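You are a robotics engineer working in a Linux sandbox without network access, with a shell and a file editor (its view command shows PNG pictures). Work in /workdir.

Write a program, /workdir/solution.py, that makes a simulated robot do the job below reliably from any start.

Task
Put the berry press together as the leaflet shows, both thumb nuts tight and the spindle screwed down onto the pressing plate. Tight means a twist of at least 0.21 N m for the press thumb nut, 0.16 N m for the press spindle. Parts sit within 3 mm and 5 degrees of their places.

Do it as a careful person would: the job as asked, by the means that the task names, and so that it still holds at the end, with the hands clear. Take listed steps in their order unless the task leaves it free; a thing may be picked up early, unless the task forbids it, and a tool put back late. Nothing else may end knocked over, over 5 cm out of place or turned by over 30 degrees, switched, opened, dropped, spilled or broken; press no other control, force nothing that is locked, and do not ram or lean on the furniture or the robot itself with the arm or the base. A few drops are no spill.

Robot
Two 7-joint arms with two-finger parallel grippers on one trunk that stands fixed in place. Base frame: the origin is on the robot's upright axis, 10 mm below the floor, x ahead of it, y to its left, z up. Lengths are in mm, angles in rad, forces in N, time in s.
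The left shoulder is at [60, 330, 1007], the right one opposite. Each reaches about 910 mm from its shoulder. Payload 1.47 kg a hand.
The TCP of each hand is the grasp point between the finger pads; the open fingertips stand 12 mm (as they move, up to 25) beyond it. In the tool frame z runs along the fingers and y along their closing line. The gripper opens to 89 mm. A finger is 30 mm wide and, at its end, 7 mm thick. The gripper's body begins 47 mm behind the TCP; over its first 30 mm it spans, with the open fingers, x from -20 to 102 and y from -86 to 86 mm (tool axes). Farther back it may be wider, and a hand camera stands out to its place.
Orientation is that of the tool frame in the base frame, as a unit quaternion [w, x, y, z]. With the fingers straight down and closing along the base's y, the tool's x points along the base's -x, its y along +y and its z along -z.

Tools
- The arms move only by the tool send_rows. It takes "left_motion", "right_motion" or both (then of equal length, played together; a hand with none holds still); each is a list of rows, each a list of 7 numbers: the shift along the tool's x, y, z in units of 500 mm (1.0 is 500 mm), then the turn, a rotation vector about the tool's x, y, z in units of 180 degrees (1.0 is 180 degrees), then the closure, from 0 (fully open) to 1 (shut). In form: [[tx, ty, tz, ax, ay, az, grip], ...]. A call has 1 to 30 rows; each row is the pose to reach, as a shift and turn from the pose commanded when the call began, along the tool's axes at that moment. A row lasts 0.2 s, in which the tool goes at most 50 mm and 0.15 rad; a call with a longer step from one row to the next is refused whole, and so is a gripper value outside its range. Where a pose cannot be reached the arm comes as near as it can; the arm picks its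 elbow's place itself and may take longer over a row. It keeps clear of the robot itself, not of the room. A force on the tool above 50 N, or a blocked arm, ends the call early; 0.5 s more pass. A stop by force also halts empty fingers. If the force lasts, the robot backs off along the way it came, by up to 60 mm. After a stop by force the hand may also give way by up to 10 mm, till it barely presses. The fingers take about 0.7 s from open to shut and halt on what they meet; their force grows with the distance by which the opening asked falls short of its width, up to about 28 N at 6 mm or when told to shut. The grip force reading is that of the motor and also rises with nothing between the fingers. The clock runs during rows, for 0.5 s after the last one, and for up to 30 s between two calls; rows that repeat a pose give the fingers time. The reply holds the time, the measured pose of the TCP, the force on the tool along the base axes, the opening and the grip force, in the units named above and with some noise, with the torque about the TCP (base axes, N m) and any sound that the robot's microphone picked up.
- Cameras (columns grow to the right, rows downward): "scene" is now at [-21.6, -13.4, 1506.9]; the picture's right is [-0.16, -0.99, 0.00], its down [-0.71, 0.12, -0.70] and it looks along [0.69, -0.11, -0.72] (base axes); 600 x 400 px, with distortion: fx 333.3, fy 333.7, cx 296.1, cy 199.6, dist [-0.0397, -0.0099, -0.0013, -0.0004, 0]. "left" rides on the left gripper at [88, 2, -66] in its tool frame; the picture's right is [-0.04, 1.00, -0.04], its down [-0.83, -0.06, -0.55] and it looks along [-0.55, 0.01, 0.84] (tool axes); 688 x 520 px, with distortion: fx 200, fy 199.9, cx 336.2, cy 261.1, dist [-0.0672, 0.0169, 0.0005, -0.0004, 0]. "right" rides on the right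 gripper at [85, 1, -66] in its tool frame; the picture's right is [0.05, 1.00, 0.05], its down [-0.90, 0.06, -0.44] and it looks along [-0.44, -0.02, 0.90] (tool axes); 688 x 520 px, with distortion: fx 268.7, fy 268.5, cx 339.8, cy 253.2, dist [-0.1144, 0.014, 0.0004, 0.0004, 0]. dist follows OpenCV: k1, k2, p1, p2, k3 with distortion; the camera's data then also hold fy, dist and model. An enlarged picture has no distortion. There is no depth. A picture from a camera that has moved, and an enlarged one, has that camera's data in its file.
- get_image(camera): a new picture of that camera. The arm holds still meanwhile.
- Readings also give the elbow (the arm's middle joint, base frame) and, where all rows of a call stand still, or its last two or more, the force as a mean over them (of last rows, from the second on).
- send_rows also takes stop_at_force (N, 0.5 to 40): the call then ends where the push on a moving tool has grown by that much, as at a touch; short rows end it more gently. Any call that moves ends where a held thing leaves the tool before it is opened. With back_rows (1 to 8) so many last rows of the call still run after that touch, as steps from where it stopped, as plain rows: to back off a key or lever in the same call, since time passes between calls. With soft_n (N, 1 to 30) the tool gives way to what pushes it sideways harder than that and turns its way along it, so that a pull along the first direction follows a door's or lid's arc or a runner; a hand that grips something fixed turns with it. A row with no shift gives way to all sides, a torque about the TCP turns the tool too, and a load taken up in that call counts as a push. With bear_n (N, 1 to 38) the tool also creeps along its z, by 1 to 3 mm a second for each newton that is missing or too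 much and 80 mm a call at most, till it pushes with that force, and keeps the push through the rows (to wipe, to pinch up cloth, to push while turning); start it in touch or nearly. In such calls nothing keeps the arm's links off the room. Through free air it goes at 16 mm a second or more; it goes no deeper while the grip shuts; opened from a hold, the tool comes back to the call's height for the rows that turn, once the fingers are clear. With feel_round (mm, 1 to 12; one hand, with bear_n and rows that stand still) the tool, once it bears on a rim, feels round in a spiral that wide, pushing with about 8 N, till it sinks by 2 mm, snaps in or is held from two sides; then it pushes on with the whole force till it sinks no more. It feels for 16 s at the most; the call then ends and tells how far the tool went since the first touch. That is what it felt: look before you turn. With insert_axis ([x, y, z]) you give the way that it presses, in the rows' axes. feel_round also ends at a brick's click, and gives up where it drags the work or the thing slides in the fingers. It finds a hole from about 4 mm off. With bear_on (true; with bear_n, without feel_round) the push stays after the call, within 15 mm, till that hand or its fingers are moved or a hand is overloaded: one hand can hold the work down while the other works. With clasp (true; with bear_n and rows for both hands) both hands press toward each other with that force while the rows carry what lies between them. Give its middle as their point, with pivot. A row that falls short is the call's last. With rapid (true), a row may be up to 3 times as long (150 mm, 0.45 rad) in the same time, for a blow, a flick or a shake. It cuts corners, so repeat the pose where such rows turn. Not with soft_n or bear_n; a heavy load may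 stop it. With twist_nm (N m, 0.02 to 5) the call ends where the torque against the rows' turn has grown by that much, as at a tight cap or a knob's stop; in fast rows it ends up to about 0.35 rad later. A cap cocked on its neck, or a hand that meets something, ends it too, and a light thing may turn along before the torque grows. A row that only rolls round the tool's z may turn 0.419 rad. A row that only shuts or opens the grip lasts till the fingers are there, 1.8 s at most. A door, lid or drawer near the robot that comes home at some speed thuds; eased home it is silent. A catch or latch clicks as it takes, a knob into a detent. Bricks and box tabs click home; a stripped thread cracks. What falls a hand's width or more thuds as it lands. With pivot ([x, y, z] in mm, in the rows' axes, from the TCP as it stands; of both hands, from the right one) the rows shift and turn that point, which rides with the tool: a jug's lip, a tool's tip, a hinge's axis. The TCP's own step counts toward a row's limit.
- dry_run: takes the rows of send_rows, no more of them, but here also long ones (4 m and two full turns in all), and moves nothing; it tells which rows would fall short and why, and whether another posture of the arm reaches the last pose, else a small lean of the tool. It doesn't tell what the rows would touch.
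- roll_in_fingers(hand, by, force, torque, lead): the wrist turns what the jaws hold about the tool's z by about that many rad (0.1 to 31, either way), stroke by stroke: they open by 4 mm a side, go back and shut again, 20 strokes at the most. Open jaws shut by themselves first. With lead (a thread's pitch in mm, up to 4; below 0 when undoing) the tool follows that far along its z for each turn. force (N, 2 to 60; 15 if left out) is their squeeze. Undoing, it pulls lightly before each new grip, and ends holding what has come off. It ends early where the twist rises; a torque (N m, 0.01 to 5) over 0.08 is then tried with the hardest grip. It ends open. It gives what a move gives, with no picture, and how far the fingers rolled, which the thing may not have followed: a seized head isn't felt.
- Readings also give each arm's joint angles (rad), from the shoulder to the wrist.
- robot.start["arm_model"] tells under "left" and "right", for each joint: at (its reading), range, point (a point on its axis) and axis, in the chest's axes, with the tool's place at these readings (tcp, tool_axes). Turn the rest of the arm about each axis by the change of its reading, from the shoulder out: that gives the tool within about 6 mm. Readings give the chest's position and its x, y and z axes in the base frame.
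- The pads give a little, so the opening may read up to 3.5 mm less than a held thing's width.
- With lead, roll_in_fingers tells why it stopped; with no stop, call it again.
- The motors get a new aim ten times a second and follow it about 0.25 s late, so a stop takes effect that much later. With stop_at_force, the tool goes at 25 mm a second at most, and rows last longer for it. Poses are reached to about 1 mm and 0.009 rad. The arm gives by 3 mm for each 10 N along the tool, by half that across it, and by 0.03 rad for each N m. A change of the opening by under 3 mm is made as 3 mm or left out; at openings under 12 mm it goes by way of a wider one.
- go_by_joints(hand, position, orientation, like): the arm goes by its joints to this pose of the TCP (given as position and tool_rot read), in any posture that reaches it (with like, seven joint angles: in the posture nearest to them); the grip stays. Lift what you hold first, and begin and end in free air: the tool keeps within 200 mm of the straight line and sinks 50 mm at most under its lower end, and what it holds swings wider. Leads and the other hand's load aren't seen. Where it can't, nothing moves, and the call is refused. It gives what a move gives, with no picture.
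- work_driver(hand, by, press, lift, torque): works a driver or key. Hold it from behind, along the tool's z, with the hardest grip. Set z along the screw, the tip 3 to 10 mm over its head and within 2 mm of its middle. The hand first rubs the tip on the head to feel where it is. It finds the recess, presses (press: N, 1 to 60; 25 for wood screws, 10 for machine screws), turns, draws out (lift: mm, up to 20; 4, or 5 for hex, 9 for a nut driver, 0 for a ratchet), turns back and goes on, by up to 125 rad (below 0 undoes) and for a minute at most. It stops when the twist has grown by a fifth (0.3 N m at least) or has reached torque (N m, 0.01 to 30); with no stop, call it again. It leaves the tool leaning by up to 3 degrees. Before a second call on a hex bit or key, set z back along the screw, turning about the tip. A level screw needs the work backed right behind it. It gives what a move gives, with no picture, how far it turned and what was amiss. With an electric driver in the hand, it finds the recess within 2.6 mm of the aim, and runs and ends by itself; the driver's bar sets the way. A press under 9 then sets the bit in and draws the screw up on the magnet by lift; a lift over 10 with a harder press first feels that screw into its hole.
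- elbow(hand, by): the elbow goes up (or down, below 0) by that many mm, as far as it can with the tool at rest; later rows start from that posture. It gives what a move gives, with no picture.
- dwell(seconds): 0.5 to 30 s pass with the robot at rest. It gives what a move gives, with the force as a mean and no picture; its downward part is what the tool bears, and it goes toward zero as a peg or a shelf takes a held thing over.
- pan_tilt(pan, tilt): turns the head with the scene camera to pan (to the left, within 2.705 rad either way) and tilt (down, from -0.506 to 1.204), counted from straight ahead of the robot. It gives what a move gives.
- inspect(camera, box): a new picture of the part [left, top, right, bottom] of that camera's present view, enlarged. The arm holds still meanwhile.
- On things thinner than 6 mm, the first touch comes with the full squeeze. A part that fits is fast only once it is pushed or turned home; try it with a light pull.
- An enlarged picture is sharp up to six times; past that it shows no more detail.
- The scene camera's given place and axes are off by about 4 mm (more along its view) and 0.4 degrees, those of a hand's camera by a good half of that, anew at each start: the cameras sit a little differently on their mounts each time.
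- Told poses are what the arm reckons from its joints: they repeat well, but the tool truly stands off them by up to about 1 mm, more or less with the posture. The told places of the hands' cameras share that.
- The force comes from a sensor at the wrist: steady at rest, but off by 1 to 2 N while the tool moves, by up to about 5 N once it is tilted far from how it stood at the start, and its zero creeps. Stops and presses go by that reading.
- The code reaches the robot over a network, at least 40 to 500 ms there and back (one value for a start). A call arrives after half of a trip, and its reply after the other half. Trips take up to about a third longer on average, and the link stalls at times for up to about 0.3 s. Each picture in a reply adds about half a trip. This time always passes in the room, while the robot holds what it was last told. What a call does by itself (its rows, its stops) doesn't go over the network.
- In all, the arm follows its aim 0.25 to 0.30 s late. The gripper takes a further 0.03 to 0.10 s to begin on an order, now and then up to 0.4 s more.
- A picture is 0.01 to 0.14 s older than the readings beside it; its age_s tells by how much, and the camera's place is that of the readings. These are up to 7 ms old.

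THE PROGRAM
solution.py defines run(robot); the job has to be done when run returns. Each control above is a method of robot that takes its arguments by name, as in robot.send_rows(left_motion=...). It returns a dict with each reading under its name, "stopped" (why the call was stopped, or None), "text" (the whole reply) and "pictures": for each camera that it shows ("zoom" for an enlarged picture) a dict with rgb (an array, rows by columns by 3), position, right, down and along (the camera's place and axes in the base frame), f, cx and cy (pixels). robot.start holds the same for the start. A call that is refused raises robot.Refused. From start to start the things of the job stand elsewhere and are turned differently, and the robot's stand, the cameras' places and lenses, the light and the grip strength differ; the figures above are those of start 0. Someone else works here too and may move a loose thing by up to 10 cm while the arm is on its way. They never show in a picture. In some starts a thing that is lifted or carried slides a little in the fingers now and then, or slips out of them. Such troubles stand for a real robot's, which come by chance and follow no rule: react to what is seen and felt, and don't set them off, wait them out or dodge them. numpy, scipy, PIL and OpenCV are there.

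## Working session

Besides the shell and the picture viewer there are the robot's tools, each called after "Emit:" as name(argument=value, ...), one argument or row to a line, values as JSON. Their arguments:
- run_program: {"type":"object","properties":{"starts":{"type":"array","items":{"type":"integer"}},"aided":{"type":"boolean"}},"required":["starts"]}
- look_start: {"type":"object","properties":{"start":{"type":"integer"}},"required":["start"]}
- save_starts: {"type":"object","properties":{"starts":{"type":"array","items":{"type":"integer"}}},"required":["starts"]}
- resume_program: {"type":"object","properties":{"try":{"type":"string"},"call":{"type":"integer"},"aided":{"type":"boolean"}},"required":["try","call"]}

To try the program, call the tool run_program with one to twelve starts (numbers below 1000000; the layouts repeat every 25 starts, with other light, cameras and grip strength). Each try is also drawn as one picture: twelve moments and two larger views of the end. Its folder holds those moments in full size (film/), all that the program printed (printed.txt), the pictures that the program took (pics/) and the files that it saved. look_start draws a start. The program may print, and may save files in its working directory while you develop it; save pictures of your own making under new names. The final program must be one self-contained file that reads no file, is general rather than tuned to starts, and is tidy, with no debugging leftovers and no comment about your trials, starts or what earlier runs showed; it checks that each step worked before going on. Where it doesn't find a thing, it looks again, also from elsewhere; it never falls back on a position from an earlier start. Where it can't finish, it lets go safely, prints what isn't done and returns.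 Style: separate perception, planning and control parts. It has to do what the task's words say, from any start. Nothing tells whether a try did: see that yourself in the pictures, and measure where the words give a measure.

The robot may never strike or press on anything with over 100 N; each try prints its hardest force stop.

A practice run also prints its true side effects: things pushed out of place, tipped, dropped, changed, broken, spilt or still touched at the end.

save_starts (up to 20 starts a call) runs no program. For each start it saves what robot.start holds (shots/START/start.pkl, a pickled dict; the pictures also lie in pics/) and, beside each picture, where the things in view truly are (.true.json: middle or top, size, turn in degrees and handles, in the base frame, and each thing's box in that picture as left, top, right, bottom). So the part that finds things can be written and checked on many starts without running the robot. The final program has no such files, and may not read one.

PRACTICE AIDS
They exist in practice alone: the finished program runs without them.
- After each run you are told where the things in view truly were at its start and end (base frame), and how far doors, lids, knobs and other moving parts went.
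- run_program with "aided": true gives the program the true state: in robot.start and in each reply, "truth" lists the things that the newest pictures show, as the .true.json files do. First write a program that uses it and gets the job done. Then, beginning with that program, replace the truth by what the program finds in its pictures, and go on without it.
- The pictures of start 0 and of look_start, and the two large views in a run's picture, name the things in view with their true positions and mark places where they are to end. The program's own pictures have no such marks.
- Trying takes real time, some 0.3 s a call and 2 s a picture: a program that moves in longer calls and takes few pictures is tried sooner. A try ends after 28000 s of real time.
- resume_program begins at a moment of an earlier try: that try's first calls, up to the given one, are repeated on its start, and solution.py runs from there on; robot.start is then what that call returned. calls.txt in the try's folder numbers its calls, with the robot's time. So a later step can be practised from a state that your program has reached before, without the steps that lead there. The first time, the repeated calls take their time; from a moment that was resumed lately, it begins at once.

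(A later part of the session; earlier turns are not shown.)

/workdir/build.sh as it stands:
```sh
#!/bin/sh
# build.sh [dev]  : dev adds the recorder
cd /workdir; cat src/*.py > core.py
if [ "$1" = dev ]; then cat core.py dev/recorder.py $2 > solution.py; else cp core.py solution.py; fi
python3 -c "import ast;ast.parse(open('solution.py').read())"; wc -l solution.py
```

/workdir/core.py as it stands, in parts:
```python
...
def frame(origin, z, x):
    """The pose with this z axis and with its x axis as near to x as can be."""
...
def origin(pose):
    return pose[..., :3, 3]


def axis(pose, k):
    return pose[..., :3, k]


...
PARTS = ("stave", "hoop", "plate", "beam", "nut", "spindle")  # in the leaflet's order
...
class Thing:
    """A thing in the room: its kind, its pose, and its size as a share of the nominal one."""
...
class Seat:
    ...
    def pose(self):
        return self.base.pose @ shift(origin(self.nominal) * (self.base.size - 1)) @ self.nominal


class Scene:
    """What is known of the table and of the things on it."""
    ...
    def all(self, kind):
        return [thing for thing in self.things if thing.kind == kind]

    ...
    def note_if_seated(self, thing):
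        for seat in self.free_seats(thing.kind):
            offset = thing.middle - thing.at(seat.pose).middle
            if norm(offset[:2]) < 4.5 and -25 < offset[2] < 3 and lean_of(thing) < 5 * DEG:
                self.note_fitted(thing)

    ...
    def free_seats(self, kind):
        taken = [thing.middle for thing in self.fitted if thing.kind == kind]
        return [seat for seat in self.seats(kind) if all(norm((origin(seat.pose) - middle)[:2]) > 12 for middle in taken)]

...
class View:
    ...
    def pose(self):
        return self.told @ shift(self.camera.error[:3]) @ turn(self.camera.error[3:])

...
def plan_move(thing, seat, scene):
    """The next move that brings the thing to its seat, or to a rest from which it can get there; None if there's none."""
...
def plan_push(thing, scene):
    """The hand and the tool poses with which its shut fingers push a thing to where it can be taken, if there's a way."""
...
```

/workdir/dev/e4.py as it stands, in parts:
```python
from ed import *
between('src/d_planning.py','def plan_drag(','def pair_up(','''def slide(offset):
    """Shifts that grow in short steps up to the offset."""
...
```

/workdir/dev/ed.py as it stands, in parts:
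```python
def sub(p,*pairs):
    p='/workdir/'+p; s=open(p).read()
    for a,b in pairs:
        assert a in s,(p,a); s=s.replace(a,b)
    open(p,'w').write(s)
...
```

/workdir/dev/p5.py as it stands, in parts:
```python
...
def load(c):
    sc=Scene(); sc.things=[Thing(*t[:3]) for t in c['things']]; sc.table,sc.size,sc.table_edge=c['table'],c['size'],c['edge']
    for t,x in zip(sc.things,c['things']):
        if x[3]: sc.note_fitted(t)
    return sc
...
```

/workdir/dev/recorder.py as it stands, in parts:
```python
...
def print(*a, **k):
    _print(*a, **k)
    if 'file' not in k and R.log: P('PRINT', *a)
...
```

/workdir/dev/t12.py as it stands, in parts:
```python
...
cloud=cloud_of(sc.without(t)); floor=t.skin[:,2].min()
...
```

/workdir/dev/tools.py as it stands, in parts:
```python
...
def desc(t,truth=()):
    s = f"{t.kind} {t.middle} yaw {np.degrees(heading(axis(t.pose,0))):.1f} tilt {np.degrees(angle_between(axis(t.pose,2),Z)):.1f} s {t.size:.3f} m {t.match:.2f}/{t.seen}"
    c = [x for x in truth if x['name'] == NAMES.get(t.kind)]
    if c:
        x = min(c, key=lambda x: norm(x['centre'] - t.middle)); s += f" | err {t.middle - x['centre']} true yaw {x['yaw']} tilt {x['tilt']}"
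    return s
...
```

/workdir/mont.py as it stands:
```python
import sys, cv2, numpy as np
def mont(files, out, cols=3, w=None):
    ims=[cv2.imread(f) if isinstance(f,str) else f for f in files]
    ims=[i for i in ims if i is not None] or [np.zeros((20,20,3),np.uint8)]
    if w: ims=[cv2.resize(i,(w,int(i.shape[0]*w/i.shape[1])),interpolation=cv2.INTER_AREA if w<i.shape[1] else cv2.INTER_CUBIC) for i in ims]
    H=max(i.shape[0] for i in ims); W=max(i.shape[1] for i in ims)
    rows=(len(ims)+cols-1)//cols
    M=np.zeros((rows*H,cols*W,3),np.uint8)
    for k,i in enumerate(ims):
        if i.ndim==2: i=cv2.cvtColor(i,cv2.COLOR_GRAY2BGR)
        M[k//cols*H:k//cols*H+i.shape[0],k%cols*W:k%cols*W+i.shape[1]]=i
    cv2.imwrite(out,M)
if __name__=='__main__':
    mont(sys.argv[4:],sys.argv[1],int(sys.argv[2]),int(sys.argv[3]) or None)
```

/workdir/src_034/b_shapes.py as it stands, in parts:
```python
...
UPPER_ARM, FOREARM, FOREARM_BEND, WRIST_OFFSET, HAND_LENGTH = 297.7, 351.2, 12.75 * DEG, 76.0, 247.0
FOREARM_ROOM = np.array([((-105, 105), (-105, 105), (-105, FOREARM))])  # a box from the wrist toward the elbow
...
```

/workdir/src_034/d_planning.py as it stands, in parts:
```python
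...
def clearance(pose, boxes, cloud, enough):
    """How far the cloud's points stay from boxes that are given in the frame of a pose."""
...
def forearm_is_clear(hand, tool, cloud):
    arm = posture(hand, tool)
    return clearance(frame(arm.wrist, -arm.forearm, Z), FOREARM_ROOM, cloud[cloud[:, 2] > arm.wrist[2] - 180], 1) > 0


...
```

```bash
cd /workdir && sed -n 305,336p src/b_shapes.py && sed -n 1,151p src/a_geometry.py && cat dev/t12.py dev/t9.py dev/p7.py
```

```text
    def free_seats(self, kind):
        taken = [thing.middle for thing in self.fitted if thing.kind == kind]
        return [seat for seat in self.seats(kind) if all(norm((origin(seat.pose) - middle)[:2]) > 12 for middle in taken)]

    def depth_on_table(self, points):
        """How far the points lie behind the table's front edge."""
        if self.table_edge is None:
            return np.full(np.shape(points)[:-1], np.inf)
        return dot(points - origin(self.table_edge), axis(self.table_edge, 0))


SHOULDER = {"left": np.array([60.0, 330, 1007]), "right": np.array([60.0, -330, 1007])}
UPPER_ARM, FOREARM, FOREARM_BEND, WRIST_OFFSET, HAND_LENGTH = 297.7, 351.2, 12.75 * DEG, 76.0, 247.0
FOREARM_ROOM = np.array([((-105, 105), (-105, 105), (-105, FOREARM))])  # a box from the wrist toward the elbow
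WIDEST = 89.0


def fingertips(gap):
    """How far the fingertips stand beyond the TCP at this opening."""
    return np.sqrt(55**2 - (gap / 2 - 9) ** 2) - 30


def hand_boxes(gap):
    """The hand as boxes ((x range), (y range), (z range)) in the tool frame."""
    face, tip = gap / 2, fingertips(gap)
    finger = [((-15, 15), (face, face + 7), (tip - 40, tip)), ((-9, 9), (face, face + 14), (tip - 40, tip - 8)),
              ((-14, 14), (face, face + 18), (-47, tip - 36)), ((-8, 8), (face, face + 32), (-60, tip - 46)),
              ((-8, 8), (face, 54 + 0.74 * face), (-88, tip - 59))]
    body = [((-23, 28), (-53, 53), (-75, -46)), ((-31, 33), (-53, 53), (-110, -75)), ((-38, 38), (-55, 55), (-185, -110)),
            ((-48, 48), (-48, 48), (-290, -185)), ((-56, -30), (-20, 20), (-132, -86))]
    camera = [((72, 109), (-15, 15), (-98, -63)), ((30, 80), (-6, 6), (-127, -88))]
    return np.array(finger + [(xs, (-ys[1], -ys[0]), zs) for xs, ys, zs in finger] + body + camera, float)
"""Puts the berry press together: staves, hoop, plate, beam, thumb nuts, spindle.

The file has six parts: geometry, the shapes of the things, perception, planning,
control, and the job that uses them. Lengths are in mm, angles in rad, poses are
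4 x 4 matrices in the base frame.
"""
import collections
import contextlib
import copy
import itertools

import cv2
import numpy as np
from scipy.optimize import linear_sum_assignment
from scipy.spatial import cKDTree
from scipy.spatial.transform import Rotation

# ======================================================================================
# Geometry
# ======================================================================================

X, Y, Z = np.eye(3)
DEG = np.pi / 180
HANDS = ("left", "right")


def norm(v):
    return np.linalg.norm(v, axis=-1)


def unit(v):
    return v / np.maximum(norm(v), 1e-12)[..., None]


def dot(a, b):
    return (a * b).sum(-1)


def wrap(angle):
    return (angle + np.pi) % (2 * np.pi) - np.pi


def heading(v):
    return np.arctan2(v[..., 1], v[..., 0])


def towards(angle):
    """The level unit vector(s) with this heading."""
    return np.stack([np.cos(angle), np.sin(angle), np.zeros_like(angle, float)], -1)


def shift(*offset):
    pose = np.eye(4)
    pose[:3, 3] = np.ravel(offset)
    return pose


def turn(rotation_vector):
    pose = np.eye(4)
    pose[:3, :3] = cv2.Rodrigues(np.asarray(rotation_vector, float))[0]
    return pose


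def frame(origin, z, x):
    """The pose with this z axis and with its x axis as near to x as can be."""
    pose = shift(origin)
    z = unit(np.asarray(z, float))
    y = unit(np.cross(z, x))
    pose[:3, :3] = np.column_stack([np.cross(y, z), y, z])
    return pose


def inverse(pose):
    return np.linalg.inv(pose)


def apply(pose, points):
    return points @ pose[:3, :3].T + pose[:3, 3]


def origin(pose):
    return pose[..., :3, 3]


def axis(pose, k):
    return pose[..., :3, k]


def rotation_vector(pose):
    return Rotation.from_matrix(pose[:3, :3]).as_rotvec()


def angle_between(a, b):
    return np.arccos(np.clip(dot(unit(a), unit(b)), -1, 1))


def swing(a, b):
    """The shortest rotation vector that takes direction a to direction b."""
    return unit(np.cross(a, b)) * angle_between(a, b)


class Prism:
    """A convex solid: an anticlockwise outline in the xy plane of a pose, from low to high."""

    def __init__(self, outline, low, high, pose=np.eye(4)):
        self.ring = np.column_stack([np.asarray(outline, float)[:, :2], np.zeros(len(outline))])
        self.low, self.high, self.pose = low, high, pose
        sides = unit(np.cross(np.roll(self.ring, -1, 0) - self.ring, Z))
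        self.normals = np.vstack([sides, Z, -Z]) @ pose[:3, :3].T
        self.offsets = np.r_[dot(sides, self.ring), high, -low] + self.normals @ origin(pose)
        self.corners = apply(pose, np.vstack([self.ring + Z * low, self.ring + Z * high]))

    def skin(self, step=5.0):
        """Points all over the surface."""
        def between(a, b):
            return np.linspace(a, b, int(np.linalg.norm(b - a) / step) + 2)

        rim = np.vstack([between(a, b)[:-1] for a, b in zip(self.ring, np.roll(self.ring, -1, 0))])
        low, high = self.ring.min(0), self.ring.max(0)
        cap = np.stack(np.meshgrid(between(low[0], high[0]), between(low[1], high[1]), 0), -1).reshape(-1, 3)
        layers = [rim + Z * z for z in between(self.low, self.high)] + [cap + Z * self.low, cap + Z * self.high]
        points = apply(self.pose, np.vstack(layers))
        return points[self.distance(points) < 0.01]

    def distance(self, points):
        """About how far the points are outside; negative inside."""
        return (points @ self.normals.T - self.offsets).max(-1)

    def hides(self, points, eye, grow):
        """Which points can't be seen from the eye, with the solid grown by so much."""
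        outside = points @ self.normals.T - self.offsets - grow
        rate = (eye - points) @ self.normals.T + 1e-9
        cross = -outside / rate
        enter = np.where(rate < 0, cross, 0).max(1, initial=0)
        leave = np.where(rate > 0, cross, 1).min(1, initial=1)
        return enter < leave


def box(xs, ys, zs, pose=np.eye(4)):
    (x0, x1), (y0, y1), (z0, z1) = sorted(xs), sorted(ys), sorted(zs)
    return Prism([(x0, y0), (x1, y0), (x1, y1), (x0, y1)], z0, z1, pose)


def drum(radius, low, high, pose=np.eye(4), sides=16):
    return Prism(radius * towards(np.arange(sides) * 2 * np.pi / sides), low, high, pose)


def ring(outer, inner, low, high, pose=np.eye(4), pieces=12):
    half = np.pi / pieces
    piece = np.vstack([outer * towards(np.array([-half, 0, half])), inner * towards(np.array([half, -half]))])
    return [Prism(piece, low, high, pose @ turn(2 * k * half * Z)) for k in range(pieces)]
from tools import *
r=Run('034_start211'); sc=r.scene(347)
for k in PARTS:
    for t in sc.all(k): sc.note_if_seated(t)
vs=[r.view(n) for n in (340,342,344,347)]
t=search(vs,sc,'stave',vs[0].point,160,1,True)[0]; print(desc(t), t.skin[:,2].min()-sc.table, sc.one('rack').local(t.world([(20,0,0),(-20,0,0),(20,0,100),(-20,0,100)])))
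sc.things.append(t); pickle.dump(([(x.kind,x.pose,x.size) for x in sc.things],sc.table,sc.size,sc.table_edge),open('c211.pkl','wb'))
cloud=cloud_of(sc.without(t)); floor=t.skin[:,2].min()
for g in grasps_of(t,True):
  for h in HANDS:
    T=t.pose@twins(t)@g.pose; p=posture(h,T); s=np.maximum(strain(h,T),strain(h,shift(30*Z)@T))
    for k in range(4):
      if s[k]<1.3 and lowest(T[k],g.boxes)>floor-2:
        print(h,g.tilt,round(g.width),origin(T[k]),f'strain {s[k]:.2f} lean {angle_between(axis(T[k],2),-Z)/DEG:.0f} low {lowest(T[k],g.boxes)-floor:.1f} room {clearance(T[k],swept(g.boxes,STAND_OFF),cloud,12):.1f} pan {clearance(T[k],swept(g.boxes,STAND_OFF),sc.press().skin,12):.1f}',forearm_is_clear(h,T[k],cloud))
print(better_places(t,sc))
from tools import *
r=Run('032_start214')
for n,mid,yaw in ((646,(855.7,-58.5,762.8),-95),(546,(778.5,-14.4,773.9),-37.6)):
    sc=r.scene(n)
    for k in PARTS:
        for t in sc.all(k): sc.note_if_seated(t)
    t=Thing('spindle',turn(yaw*DEG*Z)@turn(75.6*DEG*Y),sc.size); t.pose=shift(mid-t.middle)@t.pose; sc.things.append(t); print(t.skin[:,2].min()-sc.table, t.world(85*Z))
    for k in range(4):
        t0=time.time(); m=plan_move(t,sc.free_seats('spindle')[0],sc)
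        print(f'{time.time()-t0:.0f}s', m and (m.hand,m.grasp.tilt,m.grasp.width,origin(m.seat.pose),m.seat.base.kind,axis(t.pose@m.grasp.pose,2)))
        if not m or m.seat.base.kind=='beam': break
        t.pose=m.seat.pose@m.twin
from p4 import *
for d in sorted(glob.glob('../runs/'+sys.argv[1])):
    r=Run(d[8:]); n=next(n for n in r.ns if 'take>measure' in r.rec(n)['where']); print(d[8:],end=' '); sim(r.scene(n))
```

```bash
cd /workdir && cat src/f_job.py
```

```text
# ======================================================================================
# The job
# ======================================================================================


class Lookout:
    """Moves the cameras about, and keeps the scene up to date with what they show."""

    def __init__(self, body, scene):
        self.body, self.scene = body, scene

    def wait(self, *hands):
        for hand in hands:
            arm, goal = self.body.arms[hand], waiting_pose(hand, self.scene)
            if norm(origin(arm.pose - goal)) > 15 or angle_between(axis(arm.pose, 0), axis(goal, 0)) > 5 * DEG:
                arm.travel(goal, self.scene)
            if arm.opening < WIDEST - 3:
                arm.jaws(WIDEST)

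    def turn_of(self, hand):
        """Gives this arm the table to itself."""
        self.wait(*(other for other in HANDS if other != hand))
        return self.body.arms[hand]

    def look_round(self, point, radius, hand=None, rolls=(0, 0, 0)):
        """Views of a point: by the head camera, and from three sides by a hand's."""
        hand = hand or min(HANDS, key=lambda hand: norm(point - SHOULDER[hand]))
        arm, ahead, views = self.turn_of(hand), heading(point - SHOULDER[hand]), []
        for bearing, slant, roll in zip((-115, 180, 115), (0.5, 0.1, 0.5), rolls):
            like, direction = tool_pose(point, ahead + roll * DEG), Z + slant * towards(ahead + bearing * DEG)
            tool, _ = viewpoint(hand, self.body.cameras[hand].mount, like, point, direction, 250 + radius / 2, self.scene)
            if tool is not None:
                with contextlib.suppress(Mishap):
                    arm.travel(tool, self.scene)
                    views.append(self.body.look(hand, point, radius))
        return views or [self.body.look("scene", point, radius)]

    def watch(self, hand, point, radius):
        """Views of a point from where the cameras now are; the working hand's own camera counts most."""
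        views = [self.body.look(name, point, radius) for name in (hand, "scene", *(other for other in HANDS if other != hand))]
        views[0].sway, views[2].sway = 0.3, 1.5
        return views

    def find_pan(self):
        """Finds the pan, and from it the table's height and the size of the press."""
        scene, gaze = self.scene, heading(axis(self.body.cameras["scene"].mount, 2))
        for distance, aside in itertools.product((800, 550, 1050), (0, 0.35, -0.35)):
            spot = distance * towards(gaze + aside) + (scene.table + 50) * Z
            glance = self.body.look("scene", spot, 230)
            for guess in glimpse_pan(glance, scene, spot):
                scene.things.append(guess)
                views = self.look_round(guess.middle, 135)
                scene.forget(guess)
                pan = size_up_pan(views, guess)
                if pan.match > SURE["pan"]:
                    line_up(glance, pan, [])
                    fit(views + [glance], {pan: Play(4, (0.1, 0.1, 2), 0.01)}, [], (6, 4, 2.5, 1.5, 1.2), calibrate=True)
                    scene.table, scene.size = pan.pose[2, 3], pan.size
                    scene.things.append(pan)
                    return
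        raise Mishap("the pan was not found")

    def calibrate(self):
        """Finds how far the cameras are off their told places, from views of the pan by all of them."""
        pan = self.scene.one("pan")
        views = [view for hand in reversed(HANDS) for view in self.look_round(pan.middle, 125, hand, (70, 0, -70))]
        self.wait(*HANDS)
        views.append(self.body.look("scene", pan.middle, 125))
        line_up(views[-1], pan, self.scene.without(pan))
        fit(views, {pan: Play(5, (0.1, 0.1, 3), 0.01)}, self.scene.without(pan), (6, 4, 2.5, 1.5, 1.2, 1, 1), calibrate=True)
        for thing in self.scene.without(pan):
            thing.pose, thing.size = shift(0, 0, pan.pose[2, 3] - self.scene.table) @ thing.pose, pan.size
        self.scene.table, self.scene.size = pan.pose[2, 3], pan.size

    def glimpse(self, kind, spots):
        """The likeliest thing of this kind in the head camera's views of these spots."""
        found = [thing for spot, view in spots for thing in search([view], self.scene, kind, spot, 250)]
        return max(found, key=lambda thing: thing.match, default=None)

    def find_surroundings(self):
        """Finds the rack, the table's edge and the leaflet; gives a spot for the hoop, the plate and the beam."""
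        scene, centre = self.scene, origin(self.scene.one("pan").pose)
        self.wait(*HANDS)
        spots = [(spot, self.body.look("scene", spot, 230)) for spot in (centre + (-150, y, 20) for y in (320, -320))]
        rack = self.glimpse("rack", spots)
        behind = (rack.middle if rack else spots[0][0]) + (300, 0, 130)
        leaflet = self.glimpse("leaflet", [(behind, self.body.look("scene", behind, 280))])
        if leaflet and leaflet.match > SURE["leaflet"]:
            scene.things.append(leaflet)
        hints = [self.glimpse(kind, spots) for kind in ("hoop", "plate", "beam")]
        self.find(("rack",), rack.middle if rack else spots[0][0])
        if scene.lacks("rack"):
            raise Mishap("the staves' rack was not found")
        self.wait(*HANDS)
        front = self.body.look("scene", scene.one("rack").world((-70, -260, 0)), 150)
        scene.table_edge = find_table_edge([front], scene)
        return np.mean([hint.middle for hint in hints if hint and hint.match > 0.7 * SURE[hint.kind]] or [spots[1][0]], 0)

    def find(self, kinds, near, fallen=False, looks=None):
        """Looks round a place, and then ever farther off, until all things of these kinds are found."""
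        for spot in search_spots(near, self.scene)[:looks]:
            if not any(map(self.scene.lacks, kinds)):
                break
            views = self.look_round(spot, 175)
            if fallen:
                self.wait(*HANDS)
                self.take_stock(views + [self.body.look("scene", spot, 175)], spot)
            else:
                self.pick_out(views, kinds, spot)

    def pick_out(self, views, kinds, spot, fallen=False):
        for kind in filter(self.scene.lacks, kinds):
            found = search(views, self.scene, kind, spot, 160, self.scene.lacks(kind), fallen)
            self.scene.things += [thing for thing in found if thing.match > SURE[kind]]

    def look_in_seats(self, views, kind):
        """Notes the missing things of this kind that prove to be in a seat, or part way in."""
        for seat in self.scene.free_seats(kind):
            guess = Thing(kind, seat.pose, self.scene.size)
            refit(views, guess, {guess: Play(1, 1.5)}, self.scene.things, along_seat(guess))
            if self.scene.lacks(kind) and guess.seen > 100 and guess.match > SURE[kind]:
                self.scene.things.append(guess)

    def take_stock(self, views, spot):
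        """Sees which things round a spot have left their places, and looks there for all that are missing."""
        scene, rack = self.scene, self.scene.one("rack")
        self.review(views, [rack] + scene.loose())
        self.pick_out(views, ["rack"], spot)
        scene.things += [rack] * scene.lacks("rack")
        for fallen, kind in itertools.product((False, True), ("hoop", "plate", "beam", "spindle", "stave", "nut")):
            if scene.lacks(kind):
                for view in views:
                    view.discount(scene.things)
                if not fallen:
                    self.look_in_seats(views, kind)
                self.pick_out(views, [kind], spot, fallen)
        for thing in scene.loose():
            scene.note_if_seated(thing)

    def review(self, views, things):
        """Forgets those of the things that the views should show in their places, but don't."""
        for thing in things:
            again = thing.at(thing.pose)
            fit(views, {again: Play(2, 2)}, self.scene.without(thing))
            if again.seen > 30 and not is_there(again, min(again.seen / 100, 1)):
                self.scene.forget(thing)

    def find_press(self):
        """Finds the press, as far as it is built, near where it is thought to be. Gives the views."""
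        scene, pan, press = self.scene, self.scene.one("pan"), self.scene.press()
        for hand in sorted(HANDS, key=lambda hand: norm(pan.middle - SHOULDER[hand])):
            views = self.look_round(pan.middle, 160, hand)
            best = find_again(views, press, scene.without(pan, *scene.fitted))
            if best.match > SURE["pan"]:
                scene.move_press(best.pose)
                return views
        raise Mishap("the pan was lost from view")

    def measure(self, hand, thing, play, base=None, poses=()):
        """Brings the thing's pose up to date, together with that of the base that it is on or over."""
        views = self.watch(hand, thing.middle - 10 * Z, thing.shape.radius + (25 if base else 10))
        plays = {thing: play, **({base: Play((2, 2, 0.1), (0.02, 0.02, 0.7))} if base else {})}
        refit(views, thing, plays, self.scene.without(*plays), poses)
        if base and not is_there(base):
            nudged = [shift(offset) @ base.pose @ turn(angle * DEG * Z)
                      for offset in level_grid(np.zeros(3), 8, 2).reshape(-1, 3) for angle in np.arange(-6, 7, 1.5)]
            refit(views, base, plays, self.scene.without(*plays), np.array(nudged))
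        seen_at = thing.pose
        self.scene.follow(base)
        thing.pose = seen_at
        for measured in plays:
            if not is_there(measured):
                raise Mishap(f"the {measured.kind} isn't where it should be")

    def measure_held(self, arm, base):
        """Measures how a thing sits between the fingers, where it may have slid or turned."""
        tool, slides = arm.pose, np.arange(-12, 13, 2)
        turns = np.array([turn(angle * DEG * Y) for angle in range(-20, 21, 2)])
        poses = np.vstack([tool @ shift(x, 0, z) @ turns @ arm.grip for x in slides for z in slides])
        self.measure(arm.hand, arm.load, Play((2, 0.15, 2), (0.3, 2, 0.3), axes=tool), base, poses)
        arm.hold(arm.load)


MOST_ACTIONS, MOST_SETBACKS = 45, 10
PUSH = {"stave": 6, "hoop": 6, "plate": 5, "beam": 7, "nut": 3, "spindle": 4}  # N
THREADS = {"nut": (1.25, 0.28), "spindle": (3.7, 0.23)}  # pitch, and the twist to reach in N m
TIGHT_HEIGHT = {"nut": POST_SHOULDER + BEAM_HEIGHT, "spindle": PAN_FLOOR + PLATE_HEIGHT}


class Job:
    """The steps of the leaflet, each checked before the next."""

    def __init__(self, robot):
        self.body, self.scene = Body(robot), Scene()
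        self.lookout = Lookout(self.body, self.scene)
        self.lost_at, self.tight = {}, []

    def survey(self):
        """Finds the pan, brings it within reach, and finds the parts."""
        lookout, scene = self.lookout, self.scene
        for hand, arm in self.body.arms.items():
            arm.unwind(waiting_pose(hand, scene))
        lookout.find_pan()
        lookout.find(("hoop", "plate", "beam"), lookout.find_surroundings(), looks=5)
        self.bring_pan_near()
        lookout.calibrate()
        rack = scene.one("rack")
        scene.forget(rack)
        lookout.find(("rack", "stave"), rack.world((80, 10, 0)), looks=4)
        scene.things += [rack] * scene.lacks("rack")
        lookout.find(("spindle", "nut"), rack.world((100, 180, 0)), looks=4)

    def bring_pan_near(self):
        """Tows the pan by its spout to where the hands can work on it from above."""
        pan, goal = self.scene.one("pan"), pan_goal(self.scene)
        for _ in range(4):
            if dot(origin(pan.pose) - goal, axis(pan.pose, 0)) < 20:
                return
            hand, poses = plan_tow(pan, goal)
            arm = self.lookout.turn_of(hand)
            arm.opening = 50
            arm.travel(poses[0] @ shift(-50 * Z), self.scene)
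            if arm.reach(poses[0], 8) < 5:
                arm.jaws(0)
                if abs(arm.gap - 23.5 * pan.size) < 4:
                    lifted = [shift(7 * Z) @ pose for pose in poses[:1] * 3 + poses]
                    arm.send(lifted + [shift(5 * Z + 2 * axis(poses[-1], 0)) @ poses[-1]])
                    moved = arm.pose @ inverse(poses[0]) @ pan.pose
                    self.scene.move_press(frame((*origin(moved)[:2], self.scene.table), Z, axis(moved, 0)))
                arm.jaws(50)
            arm.move(arm.aim @ shift(-60 * Z))
            self.lookout.find_press()

    def to_do(self, kind):
        """What is still to be done with the things of this kind, in words; None if nothing is."""
        fitted = [thing for thing in self.scene.fitted if thing.kind == kind]
        missing = len(self.scene.loose(kind)) + self.scene.lacks(kind)
        if missing:
            return f"{missing} x {kind} not in place"
        return f"{kind} not tight" if kind in THREADS and any(thing not in self.tight for thing in fitted) else None

    def assemble(self):
        """Works at the leaflet's first unfinished step until none is left, and a last look at the press agrees."""
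        for _ in range(MOST_ACTIONS):
            if not any(map(self.to_do, PARTS)):
                self.check_press()
            kind = next(filter(self.to_do, PARTS), None)
            if not kind:
                return
            if sum(self.scene.setbacks.values()) > MOST_SETBACKS:
                break
            self.act(kind)
        raise Mishap("too much has gone wrong")

    def act(self, kind):
        """Tightens what is slack, or else carries one thing of this kind."""
        slack = [thing for thing in self.scene.fitted if thing.kind == kind and kind in THREADS and thing not in self.tight]
        thing, move = (slack[0], None) if slack else self.next_move(kind)
        hand = move.hand if move else screwing_pose(thing)[0]
        try:
            if move:
                self.carry(thing, move)
            else:
                self.screw_down(thing)
        except Mishap as mishap:
            print(f"{mishap}; looking again")
            if not isinstance(mishap, Dropped):
                self.scene.setbacks[kind, hand, move and move.grasp.tilt] += 1
            self.recover(self.body.arms[hand], thing)

    def next_move(self, kind):
        """The thing of this kind to carry next, and how. Where there's none, or no way to take it, it looks again."""
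        scene = self.scene
        for looks in (0, 1, 4, None, None):
            self.lookout.find((kind,), self.lost_at.get(kind, scene.one("rack").middle), True, looks)
            loose = scene.loose(kind)
            for thing, seat in pair_up(loose, scene.free_seats(kind), scene) if loose else ():
                move = plan_move(thing, seat, scene)
                if move:
                    return thing, move
            for thing in loose:
                if looks != 0:
                    self.push(thing)
                self.lost_at[kind] = thing.middle
            scene.forget(*loose)
        raise Mishap(f"no hand can bring the {kind} to its place" if loose else f"the {kind} was not found")

    def push(self, thing):
        """Pushes a thing that no hand can take to a better place, if there is one."""
        hand, poses = plan_push(thing, self.scene)
        if not hand:
            return
        arm = self.lookout.turn_of(hand)
        arm.opening = 0
        with contextlib.suppress(Mishap):
            arm.travel(eased(hand, poses[0] @ shift(-STAND_OFF * Z)), self.scene)
            if arm.reach(poses[0], 5) < 3.5:
                arm.send(poses, stop_at_force=7)
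                thing.pose = shift(origin(arm.pose - poses[0]) * (1, 1, 0)) @ thing.pose
        arm.draw_back()

    def carry(self, thing, move):
        """Takes the thing to the move's seat; if that can't be done, it goes back to where it was."""
        arm, rack = self.lookout.turn_of(move.hand), self.scene.one("rack")
        self.take(arm, thing, move.grasp)
        home = Seat(rack, rack.nominal(thing.pose), RAIL_TOP - BOARD_TOP)
        try:
            if not arm.lift(30):
                self.let_go(arm, thing, move.grasp)
                raise Mishap(f"the {thing.kind} is stuck")
            self.put(arm, move)
        except Mishap:
            if arm.load:
                self.put(arm, move._replace(seat=home, twin=np.eye(4)), by_sight=False)
            raise
        self.check_seated(arm.hand, thing, move.seat.base)

    def take(self, arm, thing, grasp):
        """Looks at the thing once more, and grips it."""
        arm.opening = grasp.opening
        arm.travel(stand_off(arm.hand, thing.pose @ grasp.pose, grasp, self.scene, thing), self.scene)
        self.lookout.measure(arm.hand, thing, resting_play(thing, 2))
        if arm.reach(thing.pose @ grasp.pose, 5) > 3.5:
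            raise Mishap(f"the fingers met something on their way to the {thing.kind}")
        arm.jaws(0)
        if not -3.5 < arm.gap - grasp.width < 2.5:
            self.scene.ghosts += [thing] * (arm.gap < 3)
            raise Mishap(f"the fingers didn't close on the {thing.kind}")
        thing.pose = arm.pose @ grasp.squared(inverse(arm.pose) @ thing.pose)
        arm.hold(thing)

    def put(self, arm, move, by_sight=True):
        """Carries what the arm holds over the seat, lines it up by sight, lowers it by feel and lets go."""
        thing, seat = arm.load, move.seat
        deep_enough = np.clip(seat.depth / 2, 2, 5) if seat.depth else 5

        def tool(over_rim, aside=(0, 0, 0)):
            return shift((seat.depth + over_rim) * Z + aside) @ seat.pose @ move.twin @ inverse(arm.grip)

        def offset():
            return thing.middle - thing.at(seat.pose).middle

        arm.travel(eased(arm.hand, tool(28)), self.scene)
        for aside in np.vstack([np.zeros((2, 3)), 1.5 * towards(np.array([2, 0, 1, 3]) * np.pi / 2)]):
            if by_sight:
                arm.send(steps(arm.hand, arm.aim, tool(11), 5), stop_at_force=PUSH[thing.kind])
                self.lookout.measure_held(arm, seat.base)
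            arm.settle(tool(4, aside))
            for _ in range(3):
                touched = arm.feel(-(max(offset()[2], -2) + 5) * Z, PUSH[thing.kind], 3)
                if touched and not 2 < offset()[2] < seat.depth - 3:
                    break
            if by_sight and thing.kind in THREADS and deep_enough <= offset()[2] < seat.depth + 3:
                arm.feel_round(2.5)
            if not by_sight or (touched and offset()[2] < deep_enough) or not arm.lift(seat.depth + 11 - offset()[2]):
                self.let_go(arm, thing, move.grasp)
                return
        raise Mishap(f"the {thing.kind} wouldn't go in")

    def let_go(self, arm, thing, grasp):
        arm.release(grasp.opening)
        arm.move(stand_off(arm.hand, arm.aim, grasp, self.scene, thing), 10)

    def check_seated(self, hand, thing, base):
        """Looks at a thing that has been put down, and notes it as fitted if it sits in one of its seats."""
        self.lookout.measure(hand, thing, Play((1.5, 1.5, 0.7), 1.5), base, along_seat(thing))
        self.scene.note_if_seated(thing)

    def screw_down(self, thing):
        """Turns a nut or the spindle until it is tight, and sees that it has gone all the way down."""
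        hand, tool, grasp = screwing_pose(thing)
        arm = self.lookout.turn_of(hand)
        arm.opening = grasp.opening
        arm.travel(eased(hand, shift(30 * Z) @ tool), self.scene)
        if arm.reach(tool, 4) > 3.5:
            raise Mishap(f"the fingers met something on their way to the {thing.kind}")
        stopped = next(filter(None, (arm.roll(25, *THREADS[thing.kind]) for _ in range(6))), "it turns on and on")
        thing.pose = shift(0, 0, arm.pose[2, 3] - tool[2, 3]) @ thing.pose
        self.let_go(arm, thing, grasp)
        self.lookout.measure(hand, thing, Play((1, 1, 2), (1, 1, 5)), self.scene.one("beam"), along_seat(thing))
        self.scene.note_fitted(thing)
        if "torque asked for" not in stopped:
            raise Mishap(f"the {thing.kind} isn't tight: {stopped}")
        if self.scene.one("pan").local(origin(thing.pose))[2] > TIGHT_HEIGHT[thing.kind] + 3:
            raise Mishap(f"the {thing.kind} has stuck on its way down")
        self.tight.append(thing)

    def get_clear(self, arm):
        """Sets down what the hand may still hold, opens it, and draws it back."""
        if arm.load:
            with contextlib.suppress(Dropped):
                arm.feel((self.scene.table - arm.load.skin[:, 2].min()) * Z, 4, 5)
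        arm.release(max(arm.opening, min(arm.gap + 12, WIDEST)))
        arm.draw_back()

    def recover(self, arm, thing):
        """After a mishap with a thing: gets the hand clear, and sees anew how the press and the thing stand."""
        self.get_clear(arm)
        self.lost_at[thing.kind] = thing.middle
        if thing not in self.scene.fitted:
            self.scene.forget(thing)
        self.check_press()
        self.lookout.find((thing.kind,), thing.middle, True, 1)
        if norm(pan_goal(self.scene) - origin(self.scene.one("pan").pose)) > 55:
            with contextlib.suppress(Mishap):
                self.bring_pan_near()
            self.check_press()

    def check_press(self):
        """Looks whether the parts last put in are still there; they keep the earlier ones in their places."""
        views = self.lookout.find_press()
        self.lookout.review(views, self.scene.loose())
        for kind in reversed(PARTS):
            self.lookout.review(views, [thing for thing in self.scene.fitted if thing.kind == kind])
            if kind not in THREADS and not self.to_do(kind):
                break

    def give_up(self):
        for hand, arm in self.body.arms.items():
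            with contextlib.suppress(Mishap):
                self.get_clear(arm)
                self.lookout.wait(hand)


def run(robot):
    job = Job(robot)
    try:
        job.survey()
        job.assemble()
        job.lookout.wait(*HANDS)
    except Exception as trouble:
        print(f"Stopping: {trouble}")
        job.give_up()
    left = list(filter(None, map(job.to_do, PARTS)))
    print(f"Not done: {', '.join(left)}" if left else "The press is together, with the nuts and the spindle tight.")
```

```bash
cd /workdir && cat src/e_control.py
```

```text
# ======================================================================================
# Control: the robot's calls, and what the hands feel
# ======================================================================================


class Mishap(Exception):
    """A step hasn't gone as planned."""


class Refusal(Mishap):
    """The robot has refused a call."""


class Dropped(Mishap):
    """The thing that a hand held has left it."""


class Arm:
    """One arm. Rows count from the pose last commanded, so that pose is kept as its aim."""

    def __init__(self, body, hand):
        self.body, self.hand = body, hand
        self.aim, self.opening = self.pose, self.gap
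        self.load = self.grip = None

    def reading(self, name):
        return np.array(self.body.readings[f"{self.hand}_{name}"], float)

    @property
    def pose(self):
        return shift(self.reading("position")) @ turn(Rotation.from_quat(np.roll(self.reading("tool_rot"), -1)).as_rotvec())

    @property
    def gap(self):
        return float(self.reading("finger_gap"))

    def send(self, poses, **options):
        """Goes through these tool poses, one to a row. Gives why it was stopped, or None."""
        for begin in range(0, len(poses), 20):
            part = poses[begin : begin + 20]
            moves = inverse(self.aim) @ np.array(part)
            closure = np.clip(1 - self.opening / WIDEST, 0, 1)
            rows = [np.r_[origin(move) / 500, rotation_vector(move) / np.pi, closure].tolist() for move in moves]
            reply = self.body.call("send_rows", **{f"{self.hand}_motion": rows}, **options)
            stopped, miss = reply["stopped"], norm(origin(self.pose - part[-1]))
            self.aim = self.pose if stopped or miss > (2.5 if "short" in reply["text"] else 12) else part[-1]
            self.follow_load(stopped)
            if stopped or miss > 12:
                return stopped or "the arm fell short"
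        return None

    def follow_load(self, stopped):
        if self.load:
            self.load.pose = self.pose @ self.grip
            if self.gap < 3 or "left the tool" in (stopped or ""):
                kind, self.load = self.load.kind, None
                raise Dropped(f"the {kind} slipped out of the {self.hand} hand")

    def follow(self, poses, **options):
        """Goes through poses in free air."""
        stopped = self.send(poses, **options)
        if stopped:
            raise Mishap(f"the {self.hand} arm was stopped: {stopped}")

    def move(self, goal, stride=STRIDE, **options):
        self.follow(steps(self.hand, self.aim, goal, stride), **options)

    def go(self, goal, scene):
        """Goes to a pose by a way that keeps clear of the things. Gives why it was stopped, or None."""
        poses = route(self.hand, self.aim, goal, max(self.gap, self.opening), scene, self.load)
        return self.send(poses) if poses else "it has no clear way"

    def travel(self, goal, scene):
        """Like go; if that fails or winds the arm up, it starts afresh from the waiting pose."""
        if self.go(goal, scene) or self.wound_up():
            self.send(steps(self.hand, self.aim, eased(self.hand, aloft(self.aim)), 15))
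            self.go(waiting_pose(self.hand, scene), scene)
            self.unwind(aloft(waiting_pose(self.hand, scene)))
            self.unwind(eased(self.hand, aloft(goal)))
            stopped = self.go(goal, scene)
            if stopped:
                raise Mishap(f"the {self.hand} arm was stopped: {stopped}")

    def corrected(self, goal):
        """The pose to command, near the present one, so that the measured pose becomes the goal."""
        return goal @ inverse(self.pose) @ self.aim

    def settle(self, goal):
        """Brings the measured pose onto a goal nearby, as closely as the joints' steps allow."""
        for close_enough in (0.5, 0.8, 1.2):
            miss = inverse(self.pose) @ goal
            if max(norm(origin(miss)), 150 * norm(rotation_vector(miss))) < close_enough:
                break
            poses = steps(self.hand, self.aim, self.corrected(goal), 5)
            self.follow(poses + poses[-1:], stop_at_force=8)

    def feel(self, offset, force, stride=4.0):
        """Moves by an offset, slowly, until it touches something. Tells whether it did."""
        return self.send(steps(self.hand, self.aim, shift(offset) @ self.aim, stride), stop_at_force=force) is not None

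    def feel_round(self, width):
        """Bears on a rim with what it holds, and feels round until that sinks in."""
        self.send([self.aim] * 3, bear_n=4, feel_round=width, insert_axis=(-self.aim[2, :3]).tolist())
        self.aim = self.pose

    def lift(self, height):
        """Raises what it holds by so much. Tells whether that came freely."""
        return not self.feel(height * Z, 10, 5)

    def reach(self, goal, force):
        """Goes in to a grasp along the fingers, slowly and ready to stop. Gives how far short of it the hand ended."""
        self.settle(goal @ shift(0, 0, max(apply(inverse(goal), origin(self.pose))[2], -110)))
        self.send(steps(self.hand, self.aim, self.corrected(goal), 5), stop_at_force=force)
        return norm(origin(goal - self.pose))

    def draw_back(self):
        self.send(steps(self.hand, self.aim, eased(self.hand, self.aim @ shift(-STAND_OFF * Z)), 10))

    def jaws(self, opening):
        self.opening = opening
        self.send([self.aim] * 2)

    def hold(self, thing):
        """Notes that the thing, as it now stands, rides with the hand."""
        self.load, self.grip = thing, inverse(self.pose) @ thing.pose

    def release(self, opening):
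        self.load = None
        self.jaws(opening)

    def roll(self, angle, lead, torque):
        """Screws what is between the fingers, and ends open. Gives why it stopped early, or None."""
        self.load = None
        reply = self.body.call("roll_in_fingers", hand=self.hand, by=angle, lead=lead, torque=torque)
        self.aim, self.opening = self.pose, self.gap
        return reply["stopped"]

    def shoulder_turn(self, tool):
        """The first joint's angle with which the upper arm faces this tool pose."""
        return float(-np.sign(SHOULDER[self.hand][1]) * heading(origin(tool) - SHOULDER[self.hand]))

    def wound_up(self):
        """Whether the shoulder or the wrist has flipped over, so that a joint would soon come to its end."""
        joints = self.reading("joint angles")
        return joints[5] < 0.1 or (abs(joints[0] - self.shoulder_turn(self.pose)) > 1.7 and abs(joints[1]) > 0.5)

    def unwind(self, goal):
        """Goes from free air to free air by the joints, into the arm's plainest posture, if the arm can."""
        orientation = np.roll(Rotation.from_matrix(goal[:3, :3]).as_quat(), 1).tolist()
        with contextlib.suppress(Refusal):
            reply = self.body.call("go_by_joints", hand=self.hand, position=origin(goal).tolist(), orientation=orientation,
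                                   like=[self.shoulder_turn(goal), 0, 0, 1.7, 0, 1.4, 0])
            self.aim = self.pose
            self.follow_load(reply["stopped"])

    def solids(self):
        """The hand and the arm's links, as far as they can hide things from a camera."""
        elbow, wrist = self.reading("elbow"), apply(self.pose, -(HAND_LENGTH + 10) * Z)
        links = [drum(58, -50, norm(end - elbow) + 30, frame(elbow, end - elbow, Y), 8) for end in (SHOULDER[self.hand], wrist)]
        return links + [box(*sides, self.pose) for sides in hand_boxes(self.gap)]


class Body:
    """The robot, with its newest readings, its arms and its cameras."""

    def __init__(self, robot):
        self.robot, self.readings = robot, dict(robot.start)
        self.arms = {hand: Arm(self, hand) for hand in HANDS}
        self.cameras = {name: Camera(name, picture, self.carrier(name)) for name, picture in robot.start["pictures"].items()}

    def call(self, control, **arguments):
        try:
            reply = getattr(self.robot, control)(**arguments)
        except self.robot.Refused as refusal:
            raise Refusal(f"{control} was refused: {refusal}") from refusal
        self.readings.update(reply)
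        return reply

    def carrier(self, camera):
        return self.arms[camera].pose if camera in self.arms else np.eye(4)

    def look(self, name, point, radius):
        """An enlarged picture, by this camera, of what lies round a point."""
        camera = self.cameras[name]
        reply = self.call("inspect", camera=name, box=camera.box_round(point, radius, self.carrier(name)))
        return View(camera, reply["pictures"]["zoom"], point, [solid for arm in self.arms.values() for solid in arm.solids()])
```

```bash
cd /workdir/dev && python3 - <<'E'
from ed import *
sub('src/b_shapes.py',("FOREARM_ROOM = np.array([((-105, 105), (-105, 105), (-105, FOREARM))])  # a box from the wrist toward the elbow\n",
"# Boxes round the forearm: x runs along the axis that the wrist bends about, z from the wrist toward the elbow.\nFOREARM_ROOM = np.array([((-120, 120), (-62, 62), (-62, 100)), ((-120, 120), (-95, 95), (100, FOREARM))])\n"))
sub('src/d_planning.py',("    return clearance(frame(arm.wrist, -arm.forearm, Z), FOREARM_ROOM, cloud[cloud[:, 2] > arm.wrist[2] - 180], 1) > 0\n",
"    forearm = frame(arm.wrist, -arm.forearm, np.cross(arm.forearm, axis(tool, 2)))\n    return clearance(forearm, FOREARM_ROOM, cloud[cloud[:, 2] > arm.wrist[2] - 180], 1) > 0\n"))
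E
cd .. && ./build.sh && cd dev && (time python3 t12.py | tail -40) && time python3 t9.py
```

```text
2024 solution.py
[[  19.6 -128.5    0. ]
 [ -55.   -24.1    0. ]
 [ -17.8  -24.2    0. ]
 [ -10.9  -27.9    0. ]
 [ -23.4  -18.7    0. ]
 [ -14.3 -129.2    0. ]
 [  -3.3  -29.8    0. ]
 [  25.6 -168.1    0. ]
 [ -18.7 -169.     0. ]
 [ -35.5  -48.3    0. ]
 [ -46.8  -37.5    0. ]
 [  -6.6  -59.6    0. ]
 [ -21.8  -55.9    0. ]
 [   9.1  -59.3    0. ]
 [  52.2 -119.1    0. ]
 [ -32.7  -83.8    0. ]
 [  -9.9  -89.5    0. ]
 [   4.5  -29.7    0. ]
 [  12.   -27.5    0. ]
 [  13.6  -89.     0. ]
 [  18.7  -23.4    0. ]
 [-169.    18.7    0. ]
 [  24.1  -55.     0. ]
 [  68.3 -155.7    0. ]
 [ -53.3  -72.5    0. ]
 [ -70.3  -56.2    0. ]
 [ -47.3 -121.1    0. ]
 [ -61.8 -158.4    0. ]
 [  24.2  -17.8    0. ]
 [  37.5  -46.8    0. ]
 [ -27.5  -12.     0. ]
 [  27.9  -10.9    0. ]
 [ -82.4  -36.1    0. ]
 [  36.1  -82.4    0. ]
 [  48.3  -35.5    0. ]
 [ -29.7   -4.5    0. ]
 [ -89.   -13.6    0. ]
 [ -77.  -104.7    0. ]
 [  56.2  -70.3    0. ]
 [ 106.2 -132.7    0. ]]
-0.9313453026969682 [852.7 -92.9 771.7]
2s ('right', 0, np.float64(19.032597313082036), array([692.7, 112.9, 752.3]), 'rack', array([ 0.7, -0.2, -0.7]))
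1s ('right', -32, np.float64(45.107255632004424), array([ 535.9, -279.5,  921.7]), 'beam', array([ 0.7, -0.2, -0.7]))
10.168654697303054 [805.9 -35.5 782.8]
2s ('right', 0, np.float64(19.032597313082036), array([692.7, 112.9, 752.3]), 'rack', array([ 0.4,  0.2, -0.9]))
1s ('right', -32, np.float64(45.107255632004424), array([ 535.7, -279.4,  921.7]), 'beam', array([ 0.7, -0.2, -0.7]))
real	0m15.400s
user	0m15.407s
sys	0m0.193s

real	0m6.105s
user	0m5.545s
sys	0m0.694s
```

```bash
cd /workdir/dev && python3 t12.py | head -30; cat > t15.py <<'E'
from tools import *
things,table,size,edge=pickle.load(open('c211.pkl','rb'))
sc=Scene(); sc.table,sc.size,sc.table_edge=table,size,edge
sc.things=[Thing(*x) for x in things]
t=sc.things[-1]
for k in PARTS:
    for x in sc.all(k): sc.note_if_seated(x)
print(len(sc.fitted), desc(t))
for seat in sc.free_seats('stave'):
    t0=time.time(); m=plan_move(t,seat,sc)
    print(f'{time.time()-t0:.0f}s', m and (m.hand,m.grasp.tilt,m.grasp.width,origin(m.seat.pose),m.seat.base.kind,axis(t.pose@m.grasp.pose,2)))
t0=time.time(); h,p=plan_push(t,sc); print(time.time()-t0,h,len(p) and (origin(p[0]),origin(p[-1]),axis(p[0],2)))
E
python3 t15.py; time python3 p7.py '034_*' 2>&1 | cut -c1-260
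```

```text
stave [ 733.5 -129.9  745.3] yaw 87.9 tilt 92.8 s 0.950 m 0.68/402 -2.7431385166401014 [[ 134.4 -106.4    6.8]
 [ 137.4 -146.3    7.7]
 [ 234.   -99.2    2. ]
 [ 237.  -139.     2.9]]
right -89 38 [ 734.5 -129.4  766.3] strain 1.17 lean 2 low 3.2 room 0.0 pan 12.0 True
right -70 38 [ 726.  -129.   770.1] strain 0.20 lean 17 low 4.1 room 0.0 pan 9.3 False
left -58 38 [ 720.1 -128.8  771. ] strain 1.09 lean 29 low 4.1 room 0.0 pan 0.0 True
right -58 38 [ 720.1 -128.8  771. ] strain 1.27 lean 29 low 4.1 room 0.0 pan 0.0 False
left -45 38 [ 713.7 -128.6  770.6] strain 0.50 lean 42 low 4.1 room 0.0 pan 0.0 True
left 45 38 [ 713.7 -128.6  770.6] strain 0.50 lean 42 low 4.1 room 0.0 pan 0.0 True
left 58 38 [ 720.1 -128.8  771. ] strain 1.09 lean 29 low 4.1 room 0.0 pan 0.0 True
right 58 38 [ 720.1 -128.8  771. ] strain 1.27 lean 29 low 4.1 room 0.0 pan 0.0 False
right 70 38 [ 726.  -129.   770.1] strain 0.88 lean 17 low 4.1 room 0.0 pan 0.0 False
right 89 38 [ 734.5 -129.4  766.3] strain 1.17 lean 2 low 3.2 room 0.0 pan 12.0 True
right -89 38 [ 705.  -128.3  767.7] strain 1.04 lean 4 low 4.2 room 0.0 pan 0.0 True
right -70 38 [ 755.5 -130.2  768.7] strain 0.00 lean 17 low 2.7 room 0.0 pan 12.0 False
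right 70 38 [ 755.5 -130.2  768.7] strain 0.92 lean 17 low 2.7 room 0.0 pan 0.0 False
right 89 38 [ 705.  -128.3  767.7] strain 0.52 lean 4 low 4.2 room 0.0 pan 12.0 True
right -89 38 [ 680.5 -127.4  768.9] strain 1.03 lean 4 low 5.3 room 0.0 pan 0.0 True
right -70 38 [ 779.9 -131.1  767.5] strain 0.13 lean 17 low 1.5 room 0.0 pan 12.0 False
right 70 38 [ 779.9 -131.1  767.5] strain 0.95 lean 17 low 1.5 room 0.0 pan 12.0 False
right 89 38 [ 680.5 -127.4  768.9] strain 0.00 lean 4 low 5.3 room 0.0 pan 12.0 True
[[  19.6 -128.5    0. ]
 [ -55.   -24.1    0. ]
 [ -17.8  -24.2    0. ]
 [ -10.9  -27.9    0. ]
 [ -23.4  -18.7    0. ]
 [ -14.3 -129.2    0. ]
 [  -3.3  -29.8    0. ]
 [  25.6 -168.1    0. ]
7 stave [ 733.5 -129.9  745.3] yaw 87.9 tilt 92.8 s 0.950 m 0.00/0
18s None
19.78912115097046 right (array([ 797.3, -124.6,  769. ]), array([ 761.8, -130.1,  769. ]), array([ 0.2,  0.2, -1. ]))
034_start210 st:l7 st:l0 st:l0 st:l7 st:l0 st:r14 st:l0 st:r0 ho:r0 pl:r0 be:r0 nu:r24 nu:l0 screw l558 screw r535 sp:l72 screw r578
034_start211 st:r7 st:r0 st:r7 st:r0 st:l14 st:r0 st:r0 st:r0 ho:r0 pl:r0 be:r0 nu:r8 nu:r16 screw r467 screw r543 sp:r-24 screw r519
034_start212 st:l0 st:r7 st:r7 st:r0 st:l14 st:r0 st:r0 st:r0 ho:r0 pl:r0 be:r0 nu:l16 nu:r24 screw r560 screw r458 sp:l52 screw r523
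034_start213 st:l7 st:l0 st:l0 st:l7 st:l0 st:r14 st:l0 st:r0 ho:r0 pl:r0 be:r0 nu:l16 nu:l0 screw l567 screw r530 sp:l-16 screw r574
034_start215 st:l0 st:r7 st:l7 st:r0 st:r0 st:r0 st:l0(rest) st:r0 st:r0 ho:r0 pl:r0 be:r0 nu:l16 nu:r16 screw r453 screw r562 sp:l32 screw r522
034_start216 st:l14 st:l7 st:l14 st:l0 st:l0 st:r14 st:l7 st:r0 ho:r0 pl:r0 be:r0 nu:l0 nu:l24 screw r552 screw l615 sp:l32 screw r601
034_start218 st:l14 st:l7 st:r7 st:l0 st:l0 st:l7 st:r7 st:r0 ho:r0 pl:r0 be:r0 nu:l8 nu:l24 screw r507 screw r613 sp:l-62 screw r573
034_start219 st:l0 st:l0 st:l0 st:l0 st:l0 st:l0 st:l0(rest) st:l7 st:r0 ho:r0 pl:r0 be:r0 nu:l16 nu:l0 screw l536 screw r546 sp:l-24 screw r578
034_start220 st:l7 st:l7 st:l0 st:l0 st:r14 st:l0 st:l0 st:r-7 ho:r0 pl:r0 be:r0 nu:l16 nu:l-1 screw l552 screw r540 sp:l82 screw r582
034_start221 st:r7 st:r0 st:r0 st:r0 st:r0(rest) st:r0 st:r0 st:l0(rest) st:r0 st:r0 ho:r0 pl:r0 be:r0 nu:r16 nu:r0 screw r436 screw r499 sp:l62 screw r483
034_start222 st:l7 st:l14 st:l0 st:l0 st:l0 st:l0 st:r14 st:r0 ho:r0 pl:r0 be:r0 nu:l0 nu:l-24[15s] screw l607 screw r514 sp:l-72 screw r582
034_start224 st:r7 st:r0 st:r0 st:r0 st:r0 st:r0 st:r0 st:r0 ho:r0 pl:r0 be:r0 nu:l32 nu:r0 screw r517 screw r420 sp:r-24 screw r485
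real	2m41.118s
user	2m37.217s
sys	0m2.552s
```

```bash
cd /workdir && ./build.sh && cp -r src src_035 && grep -n "open(\|pickle\|truth\|recorder" solution.py; python3 -m pyflakes solution.py 2>&1 | head
```

```text
2024 solution.py
python3.13: No module named pyflakes
```

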